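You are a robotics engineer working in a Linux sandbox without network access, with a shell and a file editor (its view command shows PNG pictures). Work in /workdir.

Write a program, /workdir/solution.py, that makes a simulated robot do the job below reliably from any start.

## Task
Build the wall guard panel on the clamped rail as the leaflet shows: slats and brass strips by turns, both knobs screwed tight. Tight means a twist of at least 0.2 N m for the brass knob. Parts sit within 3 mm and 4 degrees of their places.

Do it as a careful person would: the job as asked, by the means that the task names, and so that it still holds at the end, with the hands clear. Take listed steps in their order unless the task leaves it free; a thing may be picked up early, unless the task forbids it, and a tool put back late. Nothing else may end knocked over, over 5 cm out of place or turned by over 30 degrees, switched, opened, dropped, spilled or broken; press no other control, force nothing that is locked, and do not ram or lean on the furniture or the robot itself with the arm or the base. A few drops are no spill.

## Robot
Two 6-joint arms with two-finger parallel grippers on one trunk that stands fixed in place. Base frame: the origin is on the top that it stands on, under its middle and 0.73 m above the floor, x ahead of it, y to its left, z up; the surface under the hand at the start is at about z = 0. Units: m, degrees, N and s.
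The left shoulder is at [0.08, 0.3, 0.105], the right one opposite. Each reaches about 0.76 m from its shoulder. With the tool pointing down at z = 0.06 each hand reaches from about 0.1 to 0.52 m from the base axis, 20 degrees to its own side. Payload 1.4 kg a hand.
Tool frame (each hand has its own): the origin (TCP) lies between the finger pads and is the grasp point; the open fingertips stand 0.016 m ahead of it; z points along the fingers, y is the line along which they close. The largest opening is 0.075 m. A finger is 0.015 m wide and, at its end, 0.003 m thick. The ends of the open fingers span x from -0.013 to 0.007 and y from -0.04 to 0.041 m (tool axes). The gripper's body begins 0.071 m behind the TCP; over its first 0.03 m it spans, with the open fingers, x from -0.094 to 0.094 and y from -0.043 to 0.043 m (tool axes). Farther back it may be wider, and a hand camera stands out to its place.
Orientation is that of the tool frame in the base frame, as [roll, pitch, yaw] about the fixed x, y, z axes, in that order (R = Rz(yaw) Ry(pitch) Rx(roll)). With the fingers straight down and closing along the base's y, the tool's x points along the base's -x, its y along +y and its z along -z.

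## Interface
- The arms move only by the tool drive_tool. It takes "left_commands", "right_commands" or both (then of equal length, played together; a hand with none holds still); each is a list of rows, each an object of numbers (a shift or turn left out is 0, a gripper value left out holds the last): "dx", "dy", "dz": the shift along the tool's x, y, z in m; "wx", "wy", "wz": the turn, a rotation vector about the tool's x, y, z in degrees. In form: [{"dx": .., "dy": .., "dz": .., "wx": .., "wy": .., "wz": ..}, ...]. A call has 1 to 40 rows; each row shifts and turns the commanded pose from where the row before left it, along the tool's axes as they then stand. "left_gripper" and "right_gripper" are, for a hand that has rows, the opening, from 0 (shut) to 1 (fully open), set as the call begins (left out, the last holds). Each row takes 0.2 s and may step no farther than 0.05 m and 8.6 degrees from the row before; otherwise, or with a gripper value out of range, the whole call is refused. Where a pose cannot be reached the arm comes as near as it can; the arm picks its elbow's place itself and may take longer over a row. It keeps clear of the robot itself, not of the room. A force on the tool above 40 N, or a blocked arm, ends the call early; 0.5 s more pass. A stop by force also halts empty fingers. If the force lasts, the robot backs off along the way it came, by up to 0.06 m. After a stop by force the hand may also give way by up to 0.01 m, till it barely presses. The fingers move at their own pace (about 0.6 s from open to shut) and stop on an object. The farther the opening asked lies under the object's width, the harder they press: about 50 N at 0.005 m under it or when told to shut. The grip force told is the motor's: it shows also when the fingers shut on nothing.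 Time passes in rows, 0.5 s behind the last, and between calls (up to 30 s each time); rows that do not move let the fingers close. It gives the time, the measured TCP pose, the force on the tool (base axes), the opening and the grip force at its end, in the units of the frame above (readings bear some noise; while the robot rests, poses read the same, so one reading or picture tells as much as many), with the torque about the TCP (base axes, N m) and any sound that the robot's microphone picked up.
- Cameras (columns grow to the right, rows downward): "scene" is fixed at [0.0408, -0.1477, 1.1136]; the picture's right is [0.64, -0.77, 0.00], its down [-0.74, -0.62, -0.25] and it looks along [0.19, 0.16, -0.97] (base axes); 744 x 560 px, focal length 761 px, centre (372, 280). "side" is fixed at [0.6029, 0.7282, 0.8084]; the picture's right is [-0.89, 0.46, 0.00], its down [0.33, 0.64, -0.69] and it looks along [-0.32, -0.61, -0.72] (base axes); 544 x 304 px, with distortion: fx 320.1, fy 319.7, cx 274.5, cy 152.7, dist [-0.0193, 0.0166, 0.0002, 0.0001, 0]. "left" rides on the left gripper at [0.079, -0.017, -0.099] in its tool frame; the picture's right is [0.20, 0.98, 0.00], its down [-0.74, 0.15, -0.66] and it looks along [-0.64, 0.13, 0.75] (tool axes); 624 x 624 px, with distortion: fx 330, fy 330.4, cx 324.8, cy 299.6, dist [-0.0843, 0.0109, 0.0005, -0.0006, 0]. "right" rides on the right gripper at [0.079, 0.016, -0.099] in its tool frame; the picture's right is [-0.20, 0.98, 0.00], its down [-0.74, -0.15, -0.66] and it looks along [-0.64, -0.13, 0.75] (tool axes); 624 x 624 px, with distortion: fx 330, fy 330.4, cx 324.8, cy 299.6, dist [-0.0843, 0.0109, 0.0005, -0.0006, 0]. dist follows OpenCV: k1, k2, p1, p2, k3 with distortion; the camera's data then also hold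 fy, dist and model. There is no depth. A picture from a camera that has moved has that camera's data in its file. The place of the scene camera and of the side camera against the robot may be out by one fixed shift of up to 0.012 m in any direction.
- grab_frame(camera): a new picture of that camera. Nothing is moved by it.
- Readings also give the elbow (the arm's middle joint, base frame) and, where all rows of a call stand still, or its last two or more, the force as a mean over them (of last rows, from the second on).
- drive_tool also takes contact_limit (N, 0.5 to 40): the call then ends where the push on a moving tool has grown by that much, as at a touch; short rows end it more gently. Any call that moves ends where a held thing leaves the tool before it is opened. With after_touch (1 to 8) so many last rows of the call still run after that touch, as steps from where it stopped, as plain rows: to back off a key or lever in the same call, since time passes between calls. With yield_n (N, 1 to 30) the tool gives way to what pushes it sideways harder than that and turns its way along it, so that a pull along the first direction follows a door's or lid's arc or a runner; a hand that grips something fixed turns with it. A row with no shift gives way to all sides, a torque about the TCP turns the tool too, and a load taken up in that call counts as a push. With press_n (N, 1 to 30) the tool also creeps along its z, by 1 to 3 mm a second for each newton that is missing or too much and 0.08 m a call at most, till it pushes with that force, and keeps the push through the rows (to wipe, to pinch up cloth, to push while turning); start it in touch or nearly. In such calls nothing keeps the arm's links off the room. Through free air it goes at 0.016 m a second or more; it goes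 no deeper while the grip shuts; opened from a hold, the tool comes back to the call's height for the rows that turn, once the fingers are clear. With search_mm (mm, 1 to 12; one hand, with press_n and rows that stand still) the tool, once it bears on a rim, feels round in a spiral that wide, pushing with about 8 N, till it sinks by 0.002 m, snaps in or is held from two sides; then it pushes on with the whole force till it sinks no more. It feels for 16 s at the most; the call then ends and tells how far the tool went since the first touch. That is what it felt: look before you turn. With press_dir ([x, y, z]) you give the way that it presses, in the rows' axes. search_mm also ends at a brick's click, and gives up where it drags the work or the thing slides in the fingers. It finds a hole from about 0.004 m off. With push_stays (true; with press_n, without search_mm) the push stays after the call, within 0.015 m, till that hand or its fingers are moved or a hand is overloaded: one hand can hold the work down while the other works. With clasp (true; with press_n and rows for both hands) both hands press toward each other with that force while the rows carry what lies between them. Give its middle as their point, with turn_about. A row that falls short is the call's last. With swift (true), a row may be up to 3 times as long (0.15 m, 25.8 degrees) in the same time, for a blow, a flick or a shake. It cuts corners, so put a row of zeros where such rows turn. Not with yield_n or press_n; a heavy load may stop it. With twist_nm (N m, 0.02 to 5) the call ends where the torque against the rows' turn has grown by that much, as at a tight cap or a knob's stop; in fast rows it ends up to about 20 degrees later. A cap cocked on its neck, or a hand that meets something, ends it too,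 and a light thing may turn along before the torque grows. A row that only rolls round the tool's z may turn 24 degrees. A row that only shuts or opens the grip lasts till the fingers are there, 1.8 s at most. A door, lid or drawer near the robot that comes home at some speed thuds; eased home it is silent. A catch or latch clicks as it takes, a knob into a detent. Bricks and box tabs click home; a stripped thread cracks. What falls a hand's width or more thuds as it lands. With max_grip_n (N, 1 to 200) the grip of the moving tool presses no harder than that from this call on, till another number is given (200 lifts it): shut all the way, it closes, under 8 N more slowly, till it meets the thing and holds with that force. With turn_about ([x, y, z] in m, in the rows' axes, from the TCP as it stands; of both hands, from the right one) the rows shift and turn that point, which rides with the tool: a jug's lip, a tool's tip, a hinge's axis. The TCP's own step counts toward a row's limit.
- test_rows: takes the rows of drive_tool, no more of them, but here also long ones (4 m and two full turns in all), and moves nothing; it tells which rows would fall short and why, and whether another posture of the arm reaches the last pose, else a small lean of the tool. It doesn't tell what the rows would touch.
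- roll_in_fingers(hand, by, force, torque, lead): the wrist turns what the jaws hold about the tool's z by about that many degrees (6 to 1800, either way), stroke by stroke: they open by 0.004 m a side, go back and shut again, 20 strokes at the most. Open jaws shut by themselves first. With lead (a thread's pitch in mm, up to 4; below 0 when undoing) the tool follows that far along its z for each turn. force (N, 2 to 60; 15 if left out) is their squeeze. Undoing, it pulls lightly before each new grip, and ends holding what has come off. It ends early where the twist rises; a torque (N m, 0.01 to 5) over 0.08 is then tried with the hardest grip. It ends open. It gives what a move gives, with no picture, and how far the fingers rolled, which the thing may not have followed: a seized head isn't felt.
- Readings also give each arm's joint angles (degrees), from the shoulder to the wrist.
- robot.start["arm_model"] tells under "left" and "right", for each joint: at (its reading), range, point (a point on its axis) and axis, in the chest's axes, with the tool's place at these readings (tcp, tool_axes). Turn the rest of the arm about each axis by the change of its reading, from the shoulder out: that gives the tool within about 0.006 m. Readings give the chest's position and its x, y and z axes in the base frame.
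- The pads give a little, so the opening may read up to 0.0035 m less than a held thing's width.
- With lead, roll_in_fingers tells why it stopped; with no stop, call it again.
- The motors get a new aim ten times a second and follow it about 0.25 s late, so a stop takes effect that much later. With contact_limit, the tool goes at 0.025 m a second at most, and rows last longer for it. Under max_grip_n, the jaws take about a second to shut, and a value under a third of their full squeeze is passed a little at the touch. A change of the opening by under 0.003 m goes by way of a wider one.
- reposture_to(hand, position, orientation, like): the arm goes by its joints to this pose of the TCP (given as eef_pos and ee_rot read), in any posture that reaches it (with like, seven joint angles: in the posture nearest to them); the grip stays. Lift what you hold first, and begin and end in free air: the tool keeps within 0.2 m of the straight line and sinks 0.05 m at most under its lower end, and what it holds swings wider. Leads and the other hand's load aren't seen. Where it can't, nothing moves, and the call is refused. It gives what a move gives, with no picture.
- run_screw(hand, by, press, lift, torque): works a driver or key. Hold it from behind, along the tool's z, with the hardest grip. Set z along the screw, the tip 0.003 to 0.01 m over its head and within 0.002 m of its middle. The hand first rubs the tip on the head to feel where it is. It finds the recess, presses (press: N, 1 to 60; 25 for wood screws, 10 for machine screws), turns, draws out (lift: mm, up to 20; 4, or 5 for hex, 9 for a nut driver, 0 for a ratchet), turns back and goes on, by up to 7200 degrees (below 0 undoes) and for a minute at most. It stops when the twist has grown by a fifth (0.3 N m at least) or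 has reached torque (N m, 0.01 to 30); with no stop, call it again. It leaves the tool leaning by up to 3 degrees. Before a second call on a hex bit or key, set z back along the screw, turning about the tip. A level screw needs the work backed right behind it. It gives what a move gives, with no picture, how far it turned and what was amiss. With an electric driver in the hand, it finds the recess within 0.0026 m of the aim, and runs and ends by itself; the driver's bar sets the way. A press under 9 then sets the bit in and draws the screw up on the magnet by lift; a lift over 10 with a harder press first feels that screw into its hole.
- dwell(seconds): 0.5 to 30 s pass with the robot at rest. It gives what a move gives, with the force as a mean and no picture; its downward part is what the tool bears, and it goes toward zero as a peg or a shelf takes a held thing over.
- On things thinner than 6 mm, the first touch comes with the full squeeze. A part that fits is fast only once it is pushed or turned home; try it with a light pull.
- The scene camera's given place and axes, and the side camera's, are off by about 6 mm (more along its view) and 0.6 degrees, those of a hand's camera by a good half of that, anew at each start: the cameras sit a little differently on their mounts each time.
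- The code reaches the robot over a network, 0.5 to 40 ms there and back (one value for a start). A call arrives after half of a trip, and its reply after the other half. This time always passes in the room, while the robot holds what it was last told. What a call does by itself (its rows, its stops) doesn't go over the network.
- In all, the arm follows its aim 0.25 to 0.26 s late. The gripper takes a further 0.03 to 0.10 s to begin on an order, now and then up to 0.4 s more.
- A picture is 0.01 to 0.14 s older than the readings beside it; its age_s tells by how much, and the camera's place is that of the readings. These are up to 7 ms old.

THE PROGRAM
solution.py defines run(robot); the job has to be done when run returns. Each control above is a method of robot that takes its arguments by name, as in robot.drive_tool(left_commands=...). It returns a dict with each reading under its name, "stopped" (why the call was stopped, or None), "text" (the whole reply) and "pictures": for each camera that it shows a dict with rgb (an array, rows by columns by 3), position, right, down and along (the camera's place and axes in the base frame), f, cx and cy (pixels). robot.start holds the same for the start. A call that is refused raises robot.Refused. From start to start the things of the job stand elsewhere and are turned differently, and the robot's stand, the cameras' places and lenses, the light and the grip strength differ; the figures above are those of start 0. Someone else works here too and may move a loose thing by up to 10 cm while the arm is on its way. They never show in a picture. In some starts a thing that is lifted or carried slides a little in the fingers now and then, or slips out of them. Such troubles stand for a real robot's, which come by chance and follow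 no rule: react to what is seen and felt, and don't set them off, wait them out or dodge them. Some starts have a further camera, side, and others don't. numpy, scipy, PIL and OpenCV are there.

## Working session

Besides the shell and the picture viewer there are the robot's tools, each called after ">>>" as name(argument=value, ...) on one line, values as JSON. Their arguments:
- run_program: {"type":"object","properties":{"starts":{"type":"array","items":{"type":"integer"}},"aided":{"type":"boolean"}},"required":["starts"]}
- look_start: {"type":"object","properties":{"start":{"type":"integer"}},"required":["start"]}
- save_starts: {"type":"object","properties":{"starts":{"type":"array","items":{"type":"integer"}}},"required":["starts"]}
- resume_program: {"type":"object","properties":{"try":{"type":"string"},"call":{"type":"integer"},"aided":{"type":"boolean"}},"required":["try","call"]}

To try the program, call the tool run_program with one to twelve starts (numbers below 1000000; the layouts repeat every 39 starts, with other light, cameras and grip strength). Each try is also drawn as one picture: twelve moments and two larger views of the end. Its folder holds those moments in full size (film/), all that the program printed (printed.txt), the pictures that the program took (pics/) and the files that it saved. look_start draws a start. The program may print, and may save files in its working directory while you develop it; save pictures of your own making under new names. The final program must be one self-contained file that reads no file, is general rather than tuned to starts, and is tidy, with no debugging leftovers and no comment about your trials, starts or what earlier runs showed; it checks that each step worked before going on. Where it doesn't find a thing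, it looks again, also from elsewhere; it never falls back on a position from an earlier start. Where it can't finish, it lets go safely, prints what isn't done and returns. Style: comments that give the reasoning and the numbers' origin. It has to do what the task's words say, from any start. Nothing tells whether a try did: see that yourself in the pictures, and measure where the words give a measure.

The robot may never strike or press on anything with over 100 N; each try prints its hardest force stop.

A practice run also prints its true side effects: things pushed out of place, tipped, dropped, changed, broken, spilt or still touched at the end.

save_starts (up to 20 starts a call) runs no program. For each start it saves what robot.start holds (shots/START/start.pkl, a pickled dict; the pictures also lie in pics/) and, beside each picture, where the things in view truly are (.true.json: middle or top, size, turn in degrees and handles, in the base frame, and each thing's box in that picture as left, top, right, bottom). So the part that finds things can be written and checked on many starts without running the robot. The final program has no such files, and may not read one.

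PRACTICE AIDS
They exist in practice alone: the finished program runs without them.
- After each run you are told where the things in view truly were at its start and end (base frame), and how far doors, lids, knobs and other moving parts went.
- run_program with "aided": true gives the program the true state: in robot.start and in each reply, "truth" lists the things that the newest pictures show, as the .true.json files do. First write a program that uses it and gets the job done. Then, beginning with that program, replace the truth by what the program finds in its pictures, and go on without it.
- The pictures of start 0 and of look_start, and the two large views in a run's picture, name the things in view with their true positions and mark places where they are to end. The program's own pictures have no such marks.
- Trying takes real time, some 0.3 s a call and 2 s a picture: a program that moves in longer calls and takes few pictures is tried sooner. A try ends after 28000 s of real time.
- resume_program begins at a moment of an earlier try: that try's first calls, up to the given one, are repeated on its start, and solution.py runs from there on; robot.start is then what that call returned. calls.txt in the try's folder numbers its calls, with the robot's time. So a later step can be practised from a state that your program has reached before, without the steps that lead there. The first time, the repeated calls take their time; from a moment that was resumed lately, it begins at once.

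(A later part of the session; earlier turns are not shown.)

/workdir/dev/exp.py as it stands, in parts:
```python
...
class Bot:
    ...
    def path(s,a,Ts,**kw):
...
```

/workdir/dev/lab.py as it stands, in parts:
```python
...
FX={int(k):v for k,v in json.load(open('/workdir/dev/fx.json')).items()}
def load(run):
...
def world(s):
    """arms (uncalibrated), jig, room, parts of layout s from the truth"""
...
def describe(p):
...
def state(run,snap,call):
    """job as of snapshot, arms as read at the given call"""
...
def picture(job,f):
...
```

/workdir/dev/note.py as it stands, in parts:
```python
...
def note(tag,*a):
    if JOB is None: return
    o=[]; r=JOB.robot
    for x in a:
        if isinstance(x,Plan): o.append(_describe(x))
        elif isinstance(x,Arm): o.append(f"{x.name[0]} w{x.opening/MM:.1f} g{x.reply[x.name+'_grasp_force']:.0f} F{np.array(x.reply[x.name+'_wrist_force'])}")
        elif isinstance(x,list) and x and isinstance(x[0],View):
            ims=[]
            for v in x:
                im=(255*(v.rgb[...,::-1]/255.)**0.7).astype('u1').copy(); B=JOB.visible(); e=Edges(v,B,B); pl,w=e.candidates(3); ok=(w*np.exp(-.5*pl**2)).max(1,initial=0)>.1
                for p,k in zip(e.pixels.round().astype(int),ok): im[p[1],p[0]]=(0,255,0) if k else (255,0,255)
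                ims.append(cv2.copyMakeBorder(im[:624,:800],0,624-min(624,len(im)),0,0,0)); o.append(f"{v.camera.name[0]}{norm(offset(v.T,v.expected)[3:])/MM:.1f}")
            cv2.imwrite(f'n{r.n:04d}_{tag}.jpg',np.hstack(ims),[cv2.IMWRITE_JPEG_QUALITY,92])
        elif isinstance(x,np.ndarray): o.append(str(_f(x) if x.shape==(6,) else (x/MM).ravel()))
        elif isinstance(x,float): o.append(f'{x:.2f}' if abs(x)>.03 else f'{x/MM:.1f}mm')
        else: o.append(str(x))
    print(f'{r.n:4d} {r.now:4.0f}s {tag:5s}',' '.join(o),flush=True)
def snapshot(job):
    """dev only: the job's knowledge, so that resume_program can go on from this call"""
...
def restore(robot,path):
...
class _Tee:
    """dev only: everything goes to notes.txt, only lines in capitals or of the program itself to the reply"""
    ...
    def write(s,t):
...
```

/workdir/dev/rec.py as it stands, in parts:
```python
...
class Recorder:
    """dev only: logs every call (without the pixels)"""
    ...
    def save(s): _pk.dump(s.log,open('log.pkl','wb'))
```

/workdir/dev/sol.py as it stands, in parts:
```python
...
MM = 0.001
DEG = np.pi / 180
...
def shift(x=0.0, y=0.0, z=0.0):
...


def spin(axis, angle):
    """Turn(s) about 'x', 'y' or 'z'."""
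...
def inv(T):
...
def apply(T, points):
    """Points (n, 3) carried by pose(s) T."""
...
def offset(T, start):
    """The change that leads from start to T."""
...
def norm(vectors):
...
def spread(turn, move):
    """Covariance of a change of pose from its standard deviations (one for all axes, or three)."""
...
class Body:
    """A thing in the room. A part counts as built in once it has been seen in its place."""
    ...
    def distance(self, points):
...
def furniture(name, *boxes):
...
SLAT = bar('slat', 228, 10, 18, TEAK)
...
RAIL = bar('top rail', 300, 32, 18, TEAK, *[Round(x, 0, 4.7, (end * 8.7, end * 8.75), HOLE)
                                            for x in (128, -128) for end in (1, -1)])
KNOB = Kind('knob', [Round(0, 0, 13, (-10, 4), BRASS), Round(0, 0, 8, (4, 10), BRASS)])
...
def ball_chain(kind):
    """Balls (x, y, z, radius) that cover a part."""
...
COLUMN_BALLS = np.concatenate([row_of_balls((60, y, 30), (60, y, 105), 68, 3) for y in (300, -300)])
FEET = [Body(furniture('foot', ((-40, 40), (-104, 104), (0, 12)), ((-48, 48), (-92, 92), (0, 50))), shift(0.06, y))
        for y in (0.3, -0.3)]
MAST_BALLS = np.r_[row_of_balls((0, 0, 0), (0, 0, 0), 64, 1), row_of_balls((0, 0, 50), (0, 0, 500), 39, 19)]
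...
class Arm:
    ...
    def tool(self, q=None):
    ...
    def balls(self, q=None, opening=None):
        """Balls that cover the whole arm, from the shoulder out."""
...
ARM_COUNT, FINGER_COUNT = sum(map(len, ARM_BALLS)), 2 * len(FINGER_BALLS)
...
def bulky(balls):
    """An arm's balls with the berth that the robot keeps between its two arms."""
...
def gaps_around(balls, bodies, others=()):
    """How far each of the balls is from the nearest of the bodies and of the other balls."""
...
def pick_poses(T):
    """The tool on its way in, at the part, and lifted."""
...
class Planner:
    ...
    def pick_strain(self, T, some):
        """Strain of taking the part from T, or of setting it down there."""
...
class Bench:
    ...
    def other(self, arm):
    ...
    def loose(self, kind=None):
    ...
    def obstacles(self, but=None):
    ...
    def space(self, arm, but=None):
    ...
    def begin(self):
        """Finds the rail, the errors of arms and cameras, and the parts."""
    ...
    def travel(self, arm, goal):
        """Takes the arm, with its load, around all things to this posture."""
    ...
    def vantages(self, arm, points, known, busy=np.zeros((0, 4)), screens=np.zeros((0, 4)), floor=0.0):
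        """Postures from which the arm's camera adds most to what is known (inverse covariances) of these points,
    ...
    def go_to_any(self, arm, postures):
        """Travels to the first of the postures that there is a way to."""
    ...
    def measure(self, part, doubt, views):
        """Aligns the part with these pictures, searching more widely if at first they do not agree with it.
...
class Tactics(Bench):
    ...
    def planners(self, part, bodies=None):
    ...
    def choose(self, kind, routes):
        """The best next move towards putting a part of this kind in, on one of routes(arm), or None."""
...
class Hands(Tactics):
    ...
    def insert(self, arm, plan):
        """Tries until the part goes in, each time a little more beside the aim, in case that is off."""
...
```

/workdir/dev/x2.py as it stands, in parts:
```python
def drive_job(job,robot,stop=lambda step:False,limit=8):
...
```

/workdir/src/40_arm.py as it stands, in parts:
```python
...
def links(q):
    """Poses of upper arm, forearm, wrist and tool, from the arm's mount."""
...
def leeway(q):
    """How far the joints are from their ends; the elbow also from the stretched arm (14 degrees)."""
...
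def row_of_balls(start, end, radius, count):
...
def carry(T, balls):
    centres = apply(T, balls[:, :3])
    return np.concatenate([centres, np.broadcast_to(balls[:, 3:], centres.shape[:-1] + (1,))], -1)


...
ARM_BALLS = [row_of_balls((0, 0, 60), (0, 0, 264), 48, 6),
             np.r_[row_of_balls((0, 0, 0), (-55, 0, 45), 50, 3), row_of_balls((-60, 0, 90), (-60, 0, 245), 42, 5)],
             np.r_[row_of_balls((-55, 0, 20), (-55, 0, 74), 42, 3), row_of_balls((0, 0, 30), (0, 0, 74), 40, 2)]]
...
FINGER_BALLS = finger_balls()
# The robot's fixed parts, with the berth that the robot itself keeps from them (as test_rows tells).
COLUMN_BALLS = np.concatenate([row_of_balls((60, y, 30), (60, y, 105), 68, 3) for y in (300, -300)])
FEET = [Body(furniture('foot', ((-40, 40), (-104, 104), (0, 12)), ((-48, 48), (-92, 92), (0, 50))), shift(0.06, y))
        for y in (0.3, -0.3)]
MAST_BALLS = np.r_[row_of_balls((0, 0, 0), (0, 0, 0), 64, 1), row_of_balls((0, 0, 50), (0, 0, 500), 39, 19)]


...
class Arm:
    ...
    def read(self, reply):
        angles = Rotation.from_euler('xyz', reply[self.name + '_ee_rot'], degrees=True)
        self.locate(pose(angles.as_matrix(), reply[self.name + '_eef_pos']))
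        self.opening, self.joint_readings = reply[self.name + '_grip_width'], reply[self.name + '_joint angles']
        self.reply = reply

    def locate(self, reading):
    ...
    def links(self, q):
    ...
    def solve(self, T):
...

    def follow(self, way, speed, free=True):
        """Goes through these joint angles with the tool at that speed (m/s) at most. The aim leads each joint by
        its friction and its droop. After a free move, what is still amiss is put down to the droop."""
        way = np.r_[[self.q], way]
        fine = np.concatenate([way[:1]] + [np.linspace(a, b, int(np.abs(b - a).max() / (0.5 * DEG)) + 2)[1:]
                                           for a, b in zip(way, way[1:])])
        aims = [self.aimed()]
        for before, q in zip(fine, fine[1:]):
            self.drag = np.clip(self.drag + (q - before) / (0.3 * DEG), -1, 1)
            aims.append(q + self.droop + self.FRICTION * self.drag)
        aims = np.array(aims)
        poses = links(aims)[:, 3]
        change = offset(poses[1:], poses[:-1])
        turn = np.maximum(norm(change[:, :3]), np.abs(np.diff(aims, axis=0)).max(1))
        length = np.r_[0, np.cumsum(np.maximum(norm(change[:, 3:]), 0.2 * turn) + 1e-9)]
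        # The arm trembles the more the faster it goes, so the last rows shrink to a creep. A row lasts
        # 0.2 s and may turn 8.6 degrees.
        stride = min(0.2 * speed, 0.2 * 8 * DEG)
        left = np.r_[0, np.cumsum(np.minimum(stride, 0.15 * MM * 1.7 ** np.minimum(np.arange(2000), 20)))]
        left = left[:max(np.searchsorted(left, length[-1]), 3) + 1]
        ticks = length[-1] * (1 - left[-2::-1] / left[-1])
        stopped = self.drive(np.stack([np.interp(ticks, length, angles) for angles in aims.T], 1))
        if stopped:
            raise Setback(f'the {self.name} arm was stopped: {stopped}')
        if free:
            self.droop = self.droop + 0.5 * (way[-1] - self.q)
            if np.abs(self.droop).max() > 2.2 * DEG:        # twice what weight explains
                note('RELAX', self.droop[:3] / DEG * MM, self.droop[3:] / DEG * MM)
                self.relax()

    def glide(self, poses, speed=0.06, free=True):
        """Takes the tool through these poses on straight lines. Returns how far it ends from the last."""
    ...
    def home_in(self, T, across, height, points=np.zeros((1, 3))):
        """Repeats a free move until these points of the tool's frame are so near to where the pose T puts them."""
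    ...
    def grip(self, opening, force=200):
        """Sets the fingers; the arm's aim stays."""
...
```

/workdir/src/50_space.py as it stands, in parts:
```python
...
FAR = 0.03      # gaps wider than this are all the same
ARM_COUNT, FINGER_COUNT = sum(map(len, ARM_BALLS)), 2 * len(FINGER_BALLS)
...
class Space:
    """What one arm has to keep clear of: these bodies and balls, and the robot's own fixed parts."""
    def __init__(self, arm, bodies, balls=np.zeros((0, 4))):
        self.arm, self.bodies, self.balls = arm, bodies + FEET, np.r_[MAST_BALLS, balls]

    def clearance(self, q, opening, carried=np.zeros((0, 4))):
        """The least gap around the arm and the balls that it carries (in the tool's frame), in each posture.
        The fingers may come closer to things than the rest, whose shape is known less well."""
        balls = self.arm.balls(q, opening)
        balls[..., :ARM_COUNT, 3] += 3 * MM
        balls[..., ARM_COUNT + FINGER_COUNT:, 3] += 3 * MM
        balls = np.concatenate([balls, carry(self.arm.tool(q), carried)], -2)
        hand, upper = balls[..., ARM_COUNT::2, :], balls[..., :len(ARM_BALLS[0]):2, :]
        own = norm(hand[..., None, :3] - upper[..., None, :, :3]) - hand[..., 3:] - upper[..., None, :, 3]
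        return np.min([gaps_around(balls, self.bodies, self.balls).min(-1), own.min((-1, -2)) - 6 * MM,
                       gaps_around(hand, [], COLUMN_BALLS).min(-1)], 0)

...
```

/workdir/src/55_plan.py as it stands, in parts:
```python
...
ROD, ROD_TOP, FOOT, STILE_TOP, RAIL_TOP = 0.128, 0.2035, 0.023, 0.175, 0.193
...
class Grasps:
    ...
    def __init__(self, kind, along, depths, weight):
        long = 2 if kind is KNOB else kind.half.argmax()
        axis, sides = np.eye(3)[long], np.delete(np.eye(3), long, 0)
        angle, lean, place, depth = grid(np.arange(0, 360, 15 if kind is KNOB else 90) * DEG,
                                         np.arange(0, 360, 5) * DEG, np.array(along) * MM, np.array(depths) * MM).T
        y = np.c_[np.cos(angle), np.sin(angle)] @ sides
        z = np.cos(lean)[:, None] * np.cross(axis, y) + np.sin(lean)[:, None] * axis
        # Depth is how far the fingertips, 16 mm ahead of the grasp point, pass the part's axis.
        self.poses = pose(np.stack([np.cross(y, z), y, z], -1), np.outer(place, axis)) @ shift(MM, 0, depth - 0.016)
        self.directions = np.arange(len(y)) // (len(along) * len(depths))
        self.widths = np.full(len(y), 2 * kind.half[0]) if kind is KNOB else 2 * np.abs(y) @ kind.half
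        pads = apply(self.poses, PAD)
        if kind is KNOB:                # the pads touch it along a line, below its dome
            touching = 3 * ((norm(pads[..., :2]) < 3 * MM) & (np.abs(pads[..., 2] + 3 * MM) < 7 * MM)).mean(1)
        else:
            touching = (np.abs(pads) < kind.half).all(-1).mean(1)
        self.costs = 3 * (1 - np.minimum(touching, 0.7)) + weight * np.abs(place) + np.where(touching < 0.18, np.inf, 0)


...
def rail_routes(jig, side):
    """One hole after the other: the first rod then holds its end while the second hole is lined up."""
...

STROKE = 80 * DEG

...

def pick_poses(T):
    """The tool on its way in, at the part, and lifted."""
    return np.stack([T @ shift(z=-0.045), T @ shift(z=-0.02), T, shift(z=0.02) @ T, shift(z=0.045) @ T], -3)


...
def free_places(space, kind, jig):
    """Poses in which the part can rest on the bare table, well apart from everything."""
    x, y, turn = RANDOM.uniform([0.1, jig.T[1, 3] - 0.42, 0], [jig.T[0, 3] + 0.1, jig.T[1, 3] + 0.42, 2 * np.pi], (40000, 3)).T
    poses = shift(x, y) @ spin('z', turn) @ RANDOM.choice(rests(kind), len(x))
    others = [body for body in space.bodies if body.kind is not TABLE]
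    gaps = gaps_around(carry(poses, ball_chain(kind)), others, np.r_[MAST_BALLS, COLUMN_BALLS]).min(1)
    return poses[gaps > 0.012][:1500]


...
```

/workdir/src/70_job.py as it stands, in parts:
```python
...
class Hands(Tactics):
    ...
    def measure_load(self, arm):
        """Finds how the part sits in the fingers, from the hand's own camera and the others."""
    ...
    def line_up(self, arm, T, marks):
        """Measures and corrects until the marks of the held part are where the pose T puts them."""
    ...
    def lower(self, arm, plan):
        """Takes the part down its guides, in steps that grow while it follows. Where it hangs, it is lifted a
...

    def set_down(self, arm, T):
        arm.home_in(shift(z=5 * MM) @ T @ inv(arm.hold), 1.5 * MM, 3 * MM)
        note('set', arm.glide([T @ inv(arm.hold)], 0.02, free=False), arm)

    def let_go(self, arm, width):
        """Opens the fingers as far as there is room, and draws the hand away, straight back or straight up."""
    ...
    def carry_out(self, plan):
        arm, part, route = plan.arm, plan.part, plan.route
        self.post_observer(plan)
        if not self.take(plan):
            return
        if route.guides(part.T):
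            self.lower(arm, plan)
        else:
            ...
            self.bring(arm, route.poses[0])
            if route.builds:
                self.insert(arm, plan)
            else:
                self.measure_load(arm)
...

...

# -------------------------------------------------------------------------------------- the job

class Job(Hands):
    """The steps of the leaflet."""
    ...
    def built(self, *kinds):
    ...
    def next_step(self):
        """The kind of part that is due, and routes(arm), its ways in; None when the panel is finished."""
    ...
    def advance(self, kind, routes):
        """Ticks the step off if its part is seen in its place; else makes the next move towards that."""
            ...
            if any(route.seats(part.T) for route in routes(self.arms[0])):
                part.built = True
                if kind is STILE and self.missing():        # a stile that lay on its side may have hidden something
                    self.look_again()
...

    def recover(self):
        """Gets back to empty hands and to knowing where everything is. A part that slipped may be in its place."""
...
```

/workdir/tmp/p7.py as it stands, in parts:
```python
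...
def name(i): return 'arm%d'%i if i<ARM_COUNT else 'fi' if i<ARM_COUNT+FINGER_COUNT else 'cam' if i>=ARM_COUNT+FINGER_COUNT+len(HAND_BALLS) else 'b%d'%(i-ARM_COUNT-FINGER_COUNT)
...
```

```bash
cd /workdir; tail -30 runs/018_start19/notes.txt; cat > tmp/g1.py <<'EOF'
import sys; sys.path.insert(0,'/workdir/dev')
from lab import *
job,log=state('018_start19',130,137)
for i in range(131,min(142,len(log))):
    n,kw,r=log[i]
    print(i,n,{k:(len(v) if isinstance(v,list) else v) for k,v in kw.items()}, r.get('right_eef_pos'), r.get('right_joint angles'), r.get('stopped'))
    for l in r['text'].split('\n'):
        if 'reach' in l or 'body' in l: print('    ',l)
arm=job.arms[1]
B=arm.balls()
g=gaps_around(B,[],MAST_BALLS); i=np.argsort(g)[:5]; print('mast',i,g[i]/MM,B[i]/MM)
g=gaps_around(B[ARM_COUNT:],[],COLUMN_BALLS); i=np.argsort(g)[:5]; print('col',i,g[i]/MM)
g=gaps_around(B,FEET); i=np.argsort(g)[:5]; print('feet',i,g[i]/MM)
hand,upper=B[ARM_COUNT:],B[:6]
print('own',(cdist(hand[:,:3],upper[:,:3])-hand[:,3:]-upper[:,3]).min()/MM)
print('tool',arm.tool()[:3,3]/MM,arm.reading[:3,3]/MM, arm.camera.errors[:6]/[DEG,DEG,DEG,MM,MM,MM],arm.camera.errors[6:12]/DEG)
Br=arm.hand(arm.reading,arm.opening); g=gaps_around(Br,[],MAST_BALLS); i=np.argsort(g)[:5]; print('mast read',i,g[i]/MM,Br[i]/MM)
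print('other', gaps_around(B,[],job.arms[0].balls()).min())
EOF
python tmp/g1.py
```

```text
  86  204s down  [ 0.1 -0.1 -0.3  0.2  0.4  2.9] r w35.7 g8 F[-0.1  0.6 -0.5] 80.27 0
  87  206s down  [ 0.3 -0.2 -0.1  0.5  0.4  3.7] r w35.7 g9 F[-0.5 -0.4  0.5] 54.02 0
  88  209s down  [-0.  -0.1 -0.1 -0.3  0.9  2.2] r w35.7 g9 F[-0.4 -0.7 -0.8] 26.18 0
  89  212s down  [ 0.1 -0.2 -0.1  0.1  1.6  3.7] r w35.7 g9 F[0.1 0.3 0.1] 1.80 0
  93  216s seat  r w46.0 g0 F[ 0.  -0.2 -0.1] 0.96/339 e0.00/0 [ 0.1  0.3 -0.2  0.3  0.3  0.3] r1.8 l0.9
SNAP 93
SNAP 93
  99  237s take  stile [ 97. -83.  75.] l1.2(t65/65 u13 w28 fall0) 0.93/391 e0.00/0 [ 0.   0.   0.1 -0.4 -0.5 -0.4] l2.1
 102  243s grip  l w27.7 g58 F[-0.4 -0.1 -0.3]
 109  257s load  l w27.7 g58 F[-0.1 -0.7 -0.5] 0.93/711 e0.00/0 [ 0.3 -0.  -0.1 -1.6 -2.6  2. ] l1.0 r0.5 s3.1
 112  263s lined [ 0.1 -0.5  0.4] from [-1.4 -1.4  1.6]
 113  266s entry [-0.2 -0.1 -0.2 -0.1 -0.  -0.2] l w27.7 g58 F[ 0.5 -1.1  0.3]
 116  266s load  l w27.7 g58 F[ 0.5 -1.1  0.3] 0.93/734 e0.00/0 [ 0.   0.   0.   0.2  0.4 -0. ] l0.6 r0.5 s2.8
 116  266s in    [ 0.6  0.5 -0.5]
 118  270s down  [-0.2 -0.1  0.  -0.3 -0.   0.3] l w28.1 g7 F[ 0.4 -0.4 -1.5] 156.72 0
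 119  272s down  [-0.3 -0.2  0.2 -0.1  0.1  1.7] l w28.1 g7 F[ 0.6 -1.6 -0.3] 139.31 0
 120  275s down  [-0.5 -0.3  0.  -0.4 -0.8  2.8] l w28.1 g7 F[ 0.7 -1.3 -1.1] 112.16 0
 121  278s down  [-0.9 -0.6  0.1  0.2 -0.6  3.7] l w28.1 g7 F[ 0.3 -1.1 -0.6] 86.04 0
 122  280s down  [-1.  -0.5 -0.1 -0.8 -1.3  6.1] l w28.1 g7 F[ 1.1 -0.4 -0.7] 62.42 0
 123  283s down  [-1.1 -0.6  0.1 -0.1 -1.   6. ] l w28.1 g8 F[ 0.4 -0.2  0.1] 38.64 0
 124  286s down  [-1.7 -1.   0.2 -0.2 -1.4 11.4] l w28.1 g8 F[ 0.3 -0.4 -0.3] 20.42 0
 125  288s down  [-1.6 -0.9  0.2 -0.2 -1.6  9.1] l w28.1 g8 F[ 1.2 -1.4 -0.2] 7.55 0
 126  290s down  [-1.4 -0.6  0.1  0.2 -1.4  8.1] l w28.1 g8 F[-0.6  0.6 -0.6] 6.43 0
 130  294s seat  l w38.0 g0 F[ 0.7 -0.5  0.5] 0.95/498 e0.00/0 [0.1 0.1 0.7 0.2 0.5 0.3] l1.9 r0.2
SNAP 130
SNAP 130
 136  316s take  top rail [-241.   16.    9.] r3.4(t35/35 u1 w32 fall0) 0.95/196 e0.00/0 [-0.2 -0.   0.1  0.5  0.1  0.2] r0.7
   ! right hand out of reach, approached as far as the arm can row 2 (row 2: the arm would meet the robot's body; short by 0.004 m and 0.0 degrees)
SETBACK the right arm was stopped: the robot keeps it off its own body
END 139 320.7 48 55 458 MB
131 drive_tool {'left_commands': 14} [0.2907, -0.2672, 0.2379] [-32.5, -34.6, 0.0, 125.0, 68.3, 42.9, 97.0] None
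132 drive_tool {'left_commands': 21} [0.2907, -0.2672, 0.2379] [-32.5, -34.6, 0.0, 125.0, 68.3, 42.9, 97.0] None
133 drive_tool {'right_commands': 2, 'right_gripper': np.float64(0.5333333333333333), 'max_grip_n': 200} [0.2909, -0.2666, 0.2379] [-32.3, -34.6, 0.0, 125.0, 68.2, 42.9, 97.3] None
134 drive_tool {'right_commands': 15} [0.3152, -0.252, 0.3245] [-20.3, -33.3, 0.0, 106.8, 57.9, 53.5, 76.7] None
135 drive_tool {'right_commands': 29} [0.071, -0.0705, 0.0692] [85.0, -36.9, 0.0, 148.2, 29.4, 85.8, -4.1] None
136 grab_frame {'camera': 'right'} None None None
137 drive_tool {'right_commands': 10} [0.0703, -0.055, 0.049] [85.4, -30.2, 0.0, 150.0, 21.7, 85.8, -3.6] None
138 drive_tool {'right_commands': 9} [0.0692, -0.0492, 0.042] [85.7, -28.0, 0.0, 150.6, 18.6, 85.9, -3.4] None
     right hand out of reach, approached as far as the arm can: row 2 (row 2: the arm would meet the robot's body; short by 0.004 m and 0.0 degrees)
139 reposture_to {'hand': 'right', 'position': 3, 'like': 7, 'orientation': 3} [0.0702, -0.0493, 0.0422] [85.5, -28.0, 0.0, 150.6, 18.6, 85.8, -3.4] None
mast [ 61 122  19  20  25] [ 8.83 15.79 16.89 17.92 18.64] [[ 47.18 -38.23 128.46  13.  ]
 [ 47.55 -46.85 148.02  12.  ]
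 [ 57.33 -52.25  29.23   2.  ]
 [ 57.36 -54.72  27.53   2.  ]
 [ 57.39 -52.59  33.25   2.  ]]
col [123 122   0   1   4] [16.01 26.01 30.   30.   30.  ]
feet [142 141   0   1   4] [11.72 21.72 30.   30.   30.  ]
own 66.01092303809395
tool [ 79.66 -66.01  35.54] [ 70.3 -55.   49. ] [-0.15 -0.82 -0.31  8.94  3.81 -2.91] [-0.17  0.19  0.2   3.04 -0.71 -0.78]
mast read [ 42 103  43   0   1] [-0.23  9.04 10.03 10.71 10.93] [[ 38.72 -33.83 143.95  13.  ]
 [ 39.15 -43.86 162.82  12.  ]
 [ 38.72 -47.85 132.67  13.  ]
 [ 48.05 -40.62  43.88   2.  ]
 [ 48.05 -42.96  42.     2.  ]]
other 0.03
```

```bash
cd /workdir; pkill -f tmp/p1.py; python - <<'EOF'
import re
def sub(f,a,b,n=1):
    s=open(f).read(); assert s.count(a)>=1,(f,a); open(f,'w').write(s.replace(a,b) if n==0 else s.replace(a,b,n))
sub('src/40_arm.py','''    centres = apply(T, balls[:, :3])
    return np.concatenate([centres, np.broadcast_to(balls[:, 3:], centres.shape[:-1] + (1,))], -1)''','''    centres = apply(T, balls[..., :3])
    return np.concatenate([centres, np.broadcast_to(balls[..., 3:], centres.shape[:-1] + (1,))], -1)''')
sub('src/40_arm.py','''# The robot's fixed parts, with the berth that the robot itself keeps from them (as test_rows tells).
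COLUMN_BALLS = np.concatenate([row_of_balls((60, y, 30), (60, y, 105), 68, 3) for y in (300, -300)])
''','''MAST_BALLS = np.r_[row_of_balls((0, 0, 0), (0, 0, 0), 55, 1), row_of_balls((0, 0, 50), (0, 0, 500), 31, 19)]
# The robot's fixed parts, with the berth that the robot itself keeps from them (as test_rows tells).
TRUNK_BALLS = np.concatenate([MAST_BALLS + [0, 0, 0, 11 * MM]] + [row_of_balls((60, y, 30), (60, y, 105), 68, 3) for y in (300, -300)])
''')
sub('src/40_arm.py','''MAST_BALLS = np.r_[row_of_balls((0, 0, 0), (0, 0, 0), 64, 1), row_of_balls((0, 0, 50), (0, 0, 500), 39, 19)]
''','')
sub('src/50_space.py','''        self.arm, self.bodies, self.balls = arm, bodies + FEET, np.r_[MAST_BALLS, balls]''','''        self.arm, self.bodies, self.balls = arm, bodies, np.r_[MAST_BALLS, balls]''')
sub('src/50_space.py','''        balls = self.arm.balls(q, opening)
        balls[..., :ARM_COUNT, 3] += 3 * MM
        balls[..., ARM_COUNT + FINGER_COUNT:, 3] += 3 * MM
        balls = np.concatenate([balls, carry(self.arm.tool(q), carried)], -2)
''','''        balls, tool = self.arm.balls(q, opening), self.arm.tool(q)
        balls[..., :ARM_COUNT, 3] += 3 * MM
        balls[..., ARM_COUNT + FINGER_COUNT:, 3] += 3 * MM
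        # The robot keeps its berth from where it believes the hand to be.
        believed = carry(self.arm.mount @ links(q)[..., 3, :, :] @ inv(tool), balls[..., ARM_COUNT - len(ARM_BALLS[2]):, :])
        balls = np.concatenate([balls, carry(tool, carried)], -2)
''')
sub('src/50_space.py','''                       gaps_around(hand, [], COLUMN_BALLS).min(-1)], 0)''','''                       gaps_around(believed, FEET, TRUNK_BALLS).min(-1),
                       gaps_around(carry(tool, carried), FEET, TRUNK_BALLS[len(MAST_BALLS):]).min(-1, initial=FAR)], 0)''')
sub('src/55_plan.py','''others, np.r_[MAST_BALLS, COLUMN_BALLS]).min(1)''','''others + FEET, TRUNK_BALLS).min(1)''')
EOF
grep -n "COLUMN_BALLS\|FEET" src/*.py; python build.py -
cat > tmp/k1.py <<'EOF'
import sys; sys.path.insert(0,'/workdir/dev')
from lab import *
seen=set()
for s in range(39):
    if tuple(FX[s]) in seen: continue
    seen.add(tuple(FX[s]))
    arms,jig,room,P=world(s)
    bodies=[jig]+room+[Body(furniture('p',((-16,16),(-150,150),(0,193))),jig.T)]
    o=[]
    for side in (1,-1):
      for arm in arms:
        sp=Space(arm,bodies); res=[]
        for lean in (15,20,25,30,35,40,50,60,70,-20,-30,-40,-50):
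            az=np.arange(-360,360,5)*DEG
            T=jig.T@shift(0,side*ROD,0.204)@spin('z',az)@spin('y',np.pi-lean*DEG)@shift(MM,0,-0.012)
            q=arm.solve(T); ok=(leeway(q)>4*DEG)&(leeway(arm.solve(shift(z=.01)@T))>4*DEG)
            ok[ok]=sp.clearance(q[ok],0.038)>0
            lab,n=ndimage.label(ok); L=np.bincount(lab)[1:].max(initial=0)
            res.append(5*max(L-1,0))
        o.append(f'side{side:2d} {arm.name[0]} {res}')
    print(FX[s]); print('   '+'\n   '.join(o).replace('np.int64','').replace('(','').replace(')',''))
EOF
python tmp/k1.py
```

```text
src/40_arm.py:90:FEET = [Body(furniture('foot', ((-40, 40), (-104, 104), (0, 12)), ((-48, 48), (-92, 92), (0, 50))), shift(0.06, y))
src/50_space.py:61:                       gaps_around(believed, FEET, TRUNK_BALLS).min(-1),
src/50_space.py:62:                       gaps_around(carry(tool, carried), FEET, TRUNK_BALLS[len(MAST_BALLS):]).min(-1, initial=FAR)], 0)
src/55_plan.py:269:    gaps = gaps_around(carry(poses, ball_chain(kind)), others + FEET, TRUNK_BALLS).min(1)
[0.375, 0.035]
   side 1 l [0, 65, 90, 105, 115, 120, 125, 125, 125, 0, 5, 15, 15]
   side 1 r [0, 0, 0, 0, 0, 0, 60, 70, 80, 0, 0, 0, 0]
   side-1 l [0, 0, 0, 0, 25, 70, 100, 90, 95, 0, 0, 0, 5]
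   side-1 r [0, 35, 85, 100, 110, 115, 125, 125, 125, 0, 5, 10, 15]
[0.425, -0.015]
   side 1 l [0, 0, 65, 90, 105, 115, 125, 125, 130, 0, 5, 10, 15]
   side 1 r [0, 0, 0, 0, 0, 0, 70, 80, 90, 0, 0, 0, 0]
   side-1 l [0, 0, 0, 0, 0, 0, 50, 75, 85, 0, 0, 0, 0]
   side-1 r [0, 0, 75, 95, 105, 115, 125, 130, 130, 0, 5, 10, 15]
[0.375, -0.015]
   side 1 l [0, 50, 85, 100, 110, 120, 125, 130, 130, 0, 10, 15, 15]
   side 1 r [0, 0, 0, 0, 0, 45, 95, 85, 90, 0, 0, 0, 0]
   side-1 l [0, 0, 0, 0, 0, 0, 80, 75, 85, 0, 0, 0, 0]
   side-1 r [0, 55, 90, 105, 115, 120, 125, 125, 125, 0, 5, 15, 15]
[0.325, 0.035]
   side 1 l [0, 75, 95, 105, 115, 115, 120, 115, 115, 0, 10, 10, 20]
   side 1 r [0, 0, 0, 0, 0, 20, 80, 75, 80, 0, 0, 0, 0]
   side-1 l [0, 0, 0, 35, 75, 95, 115, 85, 90, 0, 0, 5, 5]
   side-1 r [0, 65, 95, 105, 115, 120, 125, 125, 125, 0, 5, 15, 15]
[0.425, -0.065]
   side 1 l [0, 0, 35, 75, 95, 105, 125, 125, 130, 0, 0, 10, 10]
   side 1 r [0, 0, 0, 0, 0, 60, 100, 90, 100, 0, 0, 0, 0]
   side-1 l [0, 0, 0, 0, 0, 0, 0, 55, 70, 0, 0, 0, 0]
   side-1 r [0, 35, 80, 100, 110, 115, 125, 130, 130, 0, 5, 10, 15]
[0.325, -0.065]
   side 1 l [0, 55, 90, 105, 115, 120, 125, 125, 125, 0, 5, 15, 15]
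   side 1 r [0, 0, 0, 70, 90, 105, 120, 90, 90, 0, 0, 5, 10]
   side-1 l [0, 0, 0, 0, 0, 0, 65, 65, 75, 0, 0, 0, 0]
   side-1 r [0, 75, 95, 105, 115, 115, 115, 115, 115, 0, 5, 15, 15]
[0.375, -0.165]
   side 1 l [0, 0, 0, 55, 85, 100, 115, 125, 130, 0, 0, 5, 5]
   side 1 r [0, 0, 60, 90, 100, 110, 120, 105, 105, 0, 0, 10, 10]
   side-1 l [0, 0, 0, 0, 0, 0, 0, 0, 40, 0, 0, 0, 0]
   side-1 r [0, 70, 95, 105, 115, 120, 120, 120, 120, 0, 10, 15, 15]
[0.425, 0.035]
   side 1 l [0, 10, 75, 100, 110, 120, 125, 130, 130, 0, 5, 15, 15]
   side 1 r [0, 0, 0, 0, 0, 0, 20, 65, 80, 0, 0, 0, 0]
   side-1 l [0, 0, 0, 0, 0, 10, 85, 85, 95, 0, 0, 0, 0]
   side-1 r [0, 0, 55, 90, 100, 110, 120, 130, 130, 0, 0, 10, 10]
[0.425, -0.115]
   side 1 l [0, 0, 0, 55, 85, 100, 115, 125, 130, 0, 0, 5, 5]
   side 1 r [0, 0, 0, 0, 70, 90, 110, 100, 105, 0, 0, 5, 5]
   side-1 l [0, 0, 0, 0, 0, 0, 0, 0, 55, 0, 0, 0, 0]
   side-1 r [0, 45, 85, 100, 110, 120, 125, 130, 125, 0, 5, 10, 15]
```

```bash
cd /workdir; python - <<'EOF'
def sub(f,a,b,n=1):
    s=open(f).read(); assert s.count(a)>=1,(f,a); open(f,'w').write(s.replace(a,b) if n==0 else s.replace(a,b,n))
s=open('src/55_plan.py').read()
i,j=s.index('STROKE = 80 * DEG'),s.index('def pick_poses')
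s=s[:i]+'''class KnobRoute(Route):
    """Onto the rod's tip, and through a first clockwise stroke in which the thread takes."""

    def __init__(self, on_tip):
        poses = on_tip @ shift(z=np.array([6, 0, 0, 0]) * MM) @ spin('z', np.array([0, 0, -45, -90]) * DEG)
        super().__init__(poses, [[0, 0, -KNOB.half[2]]], [1])

    def guides(self, T):
        """Whether the knob is on the rod, however far it is turned."""
        miss = self.miss(T, -1)[0]
        return norm(miss[:2]) < 3 * MM and -0.015 < miss[2] < 3 * MM and T[2, 2] > np.cos(10 * DEG)

    seats = guides


def knob_routes(jig, side):
    return [KnobRoute(jig.T @ shift(0, side * ROD, ROD_TOP + KNOB.half[2]) @ spin('z', turn)) for turn in np.arange(0, 360, 15) * DEG]


'''+s[j:]
open('src/55_plan.py','w').write(s)
sub('src/40_arm.py','''    def follow(self, way, speed, free=True):''','''    def follow(self, way, speed, free=True, creep=0.15 * MM, **options):''')
sub('src/40_arm.py','''0.15 * MM * 1.7 ** np''','''creep * 1.7 ** np''')
sub('src/40_arm.py','''for angles in aims.T], 1))
''','''for angles in aims.T], 1), **options)
''')
sub('src/40_arm.py','''        self.reply = reply
''','''        self.force, self.torque = (np.array(reply[self.name + '_wrist_' + what]) for what in ('force', 'torque'))
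        self.reply = reply
''')
sub('src/70_job.py','''            if route.builds:
                self.insert(arm, plan)
''','''            if isinstance(route, KnobRoute):
                self.start_thread(arm, route)
            elif route.builds:
                self.insert(arm, plan)
''')
sub('src/70_job.py','''    def set_down(self, arm, T):''','''    def start_thread(self, arm, route):
        """Sets the knob on the rod's tip, and turns it under a light push."""
        self.line_up(arm, route.poses[0], route.marks)
        poses = shift(z=-6 * MM) @ route.poses[1:] @ inv(arm.hold)
        note('tip', arm.glide(poses[:1], 0.02, free=False), arm)
        self.measure_load(arm)
        note('on', route.miss(arm.load.T, 1), arm.load.T[:2, 2] / DEG * MM)
        note('turn', arm.glide(poses[1:], 0.08, free=False), arm)
        self.measure_load(arm)
        note('on', route.miss(arm.load.T, 1), arm.load.T[:2, 2] / DEG * MM)

    def set_down(self, arm, T):''')
sub('src/70_job.py','''# -------------------------------------------------------------------------------------- the job

class Job(Hands):''','''# ------------------------------------------------------------------------------------- screwing

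class Screwing(Hands):
    """No hand can point straight down at the height of the knobs, so they are turned by a leaning hand that
    swings round the rod, stroke by stroke."""

    OPEN = 2 * KNOB.half[0] + 12 * MM

    def longest_stroke(self, knob, seat):
        """The arm, and its postures every 4 degrees along the longest clockwise stroke that it has room for."""
        options = []
        for arm in self.arms:
            for lean in np.array([30, 40, 50, 60]) * DEG:
                # The fingertips' lowest corners pass the rod by 3 mm, 3.5 mm above the rail.
                tools = (seat @ spin('z', np.arange(270, -270, -4) * DEG) @ shift(3 * MM, 0, 3.5 * MM)
                         @ spin('y', np.pi - lean) @ shift(-7 * MM, 0, -16 * MM))
                q = arm.solve(tools)
                free = (leeway(q) > 6 * DEG) & (leeway(arm.solve(shift(z=0.03) @ tools)) > 0)
                free[free] = Space(arm, self.obstacles(knob)).clearance(q[free], self.OPEN) > 0.5 * MM
                runs, count = ndimage.label(free)
                options += [((runs == k).sum() * 4 * DEG - lean, arm, q[runs == k]) for k in range(1, count + 1)]
        return max(options, key=lambda option: option[0])[1:]

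    def screw(self, knob):
        side = np.sign((inv(self.jig.T) @ knob.T)[1, 3])
        seat = self.jig.T @ shift(0, side * ROD, RAIL_TOP)
        arm, stroke = self.longest_stroke(knob, seat)
        note('screw', arm, len(stroke) * 4 - 4, str(stroke[[0, -1]] / DEG))
        observer, tools = self.other(arm), arm.tool(stroke)
        busy = bulky(arm.balls(np.r_[stroke[::3], arm.solve(shift(z=0.03) @ tools[::3])], self.OPEN))[:, ::2].reshape(-1, 4)
        self.go_to_any(observer, self.vantages(observer, knob.T[None, :3, 3], np.diag([1, 1, 0.05]) / MM ** 2, busy,
                                               arm.balls(stroke[0], self.OPEN)))
        arm.grip(self.OPEN)
        self.travel(arm, arm.solve(shift(z=0.03) @ tools[0]))
        arm.home_in(tools[0], MM, 1.5 * MM)

        def twist():
            return round(float(arm.torque[2] + np.cross(arm.tool()[:3, 3] - seat[:3, 3], arm.force)[2]), 2)

        try:
            high = 0
            for number in range(40):
                if number % 4 == 0 or high:
                    views = [self.picture(camera) for camera in (arm.camera, observer.camera)]
                    self.measure(knob, spread(0.5 * DEG, [0.5 * MM, 0.5 * MM, 2 * MM]), views)
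                    note('knob', knob.detail, knob.T[:3, 3] - seat[:3, 3] - [0, 0, KNOB.half[2]], views)
                if high > 1:
                    break
                arm.grip(0, 10)
                first = twist(), arm.opening
                arm.follow(stroke[1:], 0.2, False, 4 * MM)
                note('turn', number, str(first[0]), first[1], str(twist()), offset(arm.tool(), tools[-1]), arm)
                high += abs(twist()) > 0.2
                arm.grip(self.OPEN)
                idle = twist()
                arm.follow(stroke[-2::-1], 0.2, True, 4 * MM)
                note('back', str(idle), str(twist()), offset(arm.tool(), tools[0]))
            self.experiment(arm, stroke, twist)
        finally:
            self.let_go(arm, 2 * KNOB.half[0])


# -------------------------------------------------------------------------------------- the job

class Job(Screwing):''')
sub('src/70_job.py','''                part.built = True
''','''                if kind is KNOB:
                    self.screw(part)
                part.built = True
''')
sub('src/70_job.py','''        if route.guides(part.T):
            self.lower(arm, plan)''','''        if route.guides(part.T):
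            self.lower(arm, plan)''')
open('dev/x2.py','w').write('''def drive_job(job,robot,stop=lambda step:False,limit=8,skip=False):
    upset=False; setbacks=0
    for _ in range(90):
        try:
            if upset: job.recover(); upset=False; snapshot(job)
            step=job.next_step()
            if skip and step and step[0] is SLAT:
                if not job.built(RAIL): step=RAIL,lambda arm:rail_routes(job.jig,arm.side)
                elif not job.built(KNOB): step=KNOB,lambda arm:knob_routes(job.jig,1)+knob_routes(job.jig,-1)
                else: break
            if step is None or stop(step): break
            job.advance(*step); snapshot(job); robot.save()
        except Setback as e:
            print('SETBACK',robot.n,e); upset=True; setbacks+=1; robot.save()
            if setbacks>limit: break
def _experiment(self,arm,stroke,twist):
    arm.grip(0,20)
    for k in range(1,9):
        arm.follow(stroke[k:k+1],0.02,False); note('tight',k,str(twist()),offset(arm.tool(),arm.tool(stroke[k])),arm)
        if abs(twist())>.45: break
Screwing.experiment=_experiment
def run(robot):
    global JOB
    import sys,resource
    sys.stdout=_Tee()
    robot=Recorder(robot); start=int(os.getcwd().split('start')[-1].split('_')[0])
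    try:
        if robot.now>0: job=restore(robot,RESUME)
        else:
            JOB=job=Job(robot); job.begin(); snapshot(job)
        drive_job(job,robot,limit=2 if start in SHORT else 5,skip=start in SHORT)
    except Setback as e: print('SETBACK',e)
    finally: robot.save(); print('END',robot.n,robot.now,robot.npic,round(_tm.process_time()),resource.getrusage(0).ru_maxrss//1000,'MB'); sys.stdout=sys.stdout.out
SHORT=(19,4)
RESUME='/workdir/runs/018_start19/snap130.pkl'
''')
sub('dev/note.py','''F{np.array(x.reply[x.name+'_wrist_force'])}")''','''F{x.force} T{(100*x.torque).round().astype(int)}")''')
EOF
python build.py rec note x2; python - <<'EOF'
import sys; sys.path.insert(0,'/workdir/dev')
from lab import *
job,log=state('018_start19',130,130)
t=time.time(); p=job.choose(RAIL,lambda arm:rail_routes(job.jig,arm.side)); print(describe(p),p.route.builds,time.time()-t)
r=job.loose(RAIL)[0]; r.T=rail_routes(job.jig,1)[0].poses[-1]; r.built=True
t=time.time(); p=job.choose(KNOB,lambda arm:knob_routes(job.jig,1)+knob_routes(job.jig,-1)); print(describe(p),p.route.builds,time.time()-t)
for side in (1,-1):
    t=time.time(); a,q=job.longest_stroke(p.part,job.jig.T@shift(0,side*ROD,RAIL_TOP)); print(a.name,len(q)*4-4,q[[0,-1]]/DEG,np.arccos(-a.tool(q[0])[2,2])/DEG,time.time()-t)
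EOF
```

```text
r5.5(t8/5 u1 w26) False 12.699821710586548
l2.5(t20/35 u1 w26) True 1.0491504669189453
left 116 [[-51.41   9.43  76.96  78.41 -34.68 -67.08]
 [-28.99   8.65  78.37  76.79  39.15  60.3 ]] 39.99934455821123 0.027618885040283203
right 112 [[ 14.67  -5.54  89.1   78.73 -26.4  -59.41]
 [ 31.24  -5.19  88.6   79.42  27.23  62.48]] 29.99918011614476 0.020953893661499023
```

```bash
cd /workdir; cat > tmp/g2.py <<'EOF'
import sys; sys.path.insert(0,'/workdir/dev')
from lab import *
job,log=state('018_start19',130,130)
r=job.loose(RAIL)[0]; print(r.T, [(p.kind.name,(p.T[:3,3]/MM).round()) for p in job.loose() if r.distance(apply(p.T,ball_chain(p.kind)[:,:3])).min()<.08])
for pl in job.planners(r):
    some=pl.firm; c=pl.grasps.costs[some]+pl.pick_strain(r.T,some); some=some[np.isfinite(c)]; c=c[np.isfinite(c)]
    q=pl.arm.solve(pick_poses(r.T@pl.grasps.poses[some])); g=pl.space.clearance(q,pl.grasps.widths[some,None]+8*MM)
    o=np.argsort(-g.min(1))[:12]
    for i in o:
        T=r.T@pl.grasps.poses[some[i]]; print(pl.arm.name,(T[:3,3]/MM).round(),T[:3,2],c[i].round(1),g[i]/MM,q[i,2]/DEG)
EOF
python tmp/g2.py
```

```text
[[ 0.02  1.    0.01  0.08]
 [-1.    0.02 -0.   -0.05]
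 [-0.   -0.01  1.    0.01]
 [ 0.    0.    0.    1.  ]] [('top rail', array([ 78., -47.,   9.]))]
left [ 79. -98.  18.] [ 0.01 -0.64 -0.77] 2.5 [0.54 3.26 1.22 0.94 0.87] [-84.34   8.86 126.26   4.94   5.58  -0.44]
left [ 79. -88.  19.] [ 0.   -0.57 -0.82] 2.3 [ 1.28  2.14 -0.29  0.01 -0.05] [-84.36   9.6  122.6   12.87   5.39  -0.14]
left [ 79. -89.  20.] [ 0.   -0.5  -0.87] 2.5 [ 0.77 -0.81 -0.79 -0.55 -0.6 ] [-84.51  12.81 116.36  20.91   5.11   0.04]
left [ 78. -70.  20.] [ 0.   -0.42 -0.91] 2.1 [-0.29 -0.83 -0.52 -0.36 -0.24] [-84.44  12.45 115.11  27.56   4.92   0.38]
left [ 78. -71.  19.] [ 0.   -0.42 -0.91] 1.9 [-0.31 -0.79 -0.87 -0.58 -0.15] [-84.46  12.78 115.13  27.2    4.91   0.37]
left [  79. -108.   19.] [ 0.   -0.57 -0.82] 2.7 [ 0.5  -1.05 -0.62 -0.21 -0.27] [-84.58  13.55 117.62  13.88   5.26  -0.32]
left [ 78. -52.  19.] [-0.   -0.34 -0.94] 1.5 [-1.05 -0.15 -0.54 -0.7  -0.3 ] [-84.4   12.69 114.03  33.42   4.69   0.69]
left [ 79. -98.  19.] [ 0.   -0.57 -0.82] 2.5 [ 2.91 -0.09 -1.06 -0.76 -0.82] [-84.48  11.58 120.14  13.34   5.32  -0.23]
left [ 78. -61.  19.] [ 0.   -0.42 -0.91] 1.7 [-1.15 -0.58 -0.8  -1.01 -1.06] [-84.35  10.78 117.65  26.7    4.96   0.47]
left [  79. -108.   18.] [ 0.01 -0.64 -0.77] 2.7 [ 3.72  1.96 -0.83 -1.11 -1.18] [-84.46  10.82 123.83   5.38   5.5   -0.53]
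left [ 78. -69.  20.] [ 0.   -0.5  -0.87] 2.1 [-1.2   1.84 -0.6  -0.49 -0.54] [-84.28   8.81 121.32  19.98   5.23   0.24]
left [ 79. -79.  20.] [ 0.   -0.5  -0.87] 2.3 [ 2.1  -0.12 -1.3  -1.18 -1.23] [-84.4   10.82 118.87  20.41   5.17   0.14]
right [  79. -101.   21.] [-0.01  0.26 -0.97] 2.5 [ 4.45  1.93 -1.87 -1.98 -1.41] [ 86.64 -18.35 141.72  37.54  -1.92  -3.74]
right [  79. -110.   22.] [-0.01  0.17 -0.98] 2.8 [ 5.18  0.99 -2.34 -1.83 -1.26] [ 86.8  -15.33 139.36  41.87  -1.48  -3.8 ]
right [  79. -100.   19.] [-0.01  0.26 -0.97] 2.3 [ 4.05  1.32 -2.55 -2.61 -2.05] [ 86.67 -18.03 141.97  36.96  -1.91  -3.72]
right [  79. -110.   20.] [-0.01  0.17 -0.98] 2.6 [ 5.    0.81 -2.69 -2.   -1.44] [ 86.82 -15.05 139.64  41.31  -1.48  -3.78]
right [  79. -109.   18.] [-0.01  0.17 -0.98] 2.3 [ 4.76  0.71 -2.97 -2.1  -1.54] [ 86.84 -14.76 139.92  40.75  -1.47  -3.76]
right [ 79. -92.  21.] [-0.02  0.34 -0.94] 2.4 [-1.12  1.95 -3.2  -2.09 -1.53] [ 86.49 -21.25 144.3   32.85  -2.36  -3.64]
right [ 79. -91.  19.] [-0.02  0.34 -0.94] 2.1 [-1.14  1.88 -3.4  -3.01 -2.45] [ 86.52 -20.88 144.53  32.25  -2.35  -3.61]
right [  80. -119.   22.] [-0.01  0.09 -1.  ] 3.1 [-0.77 -2.71 -3.95 -3.76 -3.17] [ 86.95 -12.22 137.25  45.88  -1.05  -3.82]
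right [  80. -119.   20.] [-0.01  0.09 -1.  ] 2.7 [-0.95 -2.89 -4.25 -3.94 -3.35] [ 86.97 -11.98 137.55  45.33  -1.05  -3.8 ]
right [  79. -118.   18.] [-0.01  0.09 -1.  ] 2.5 [-1.08 -3.02 -4.5  -4.06 -3.48] [ 86.98 -11.73 137.85  44.79  -1.05  -3.78]
right [ 79. -83.  20.] [-0.02  0.42 -0.91] 2.1 [-4.91  3.24 -4.46 -3.4  -2.85] [ 86.34 -23.99 147.1   27.78  -2.8   -3.5 ]
right [ 79. -82.  19.] [-0.02  0.42 -0.91] 1.9 [-4.5   2.89 -4.93 -3.7  -3.16] [ 86.38 -23.56 147.3   27.15  -2.79  -3.46]
```

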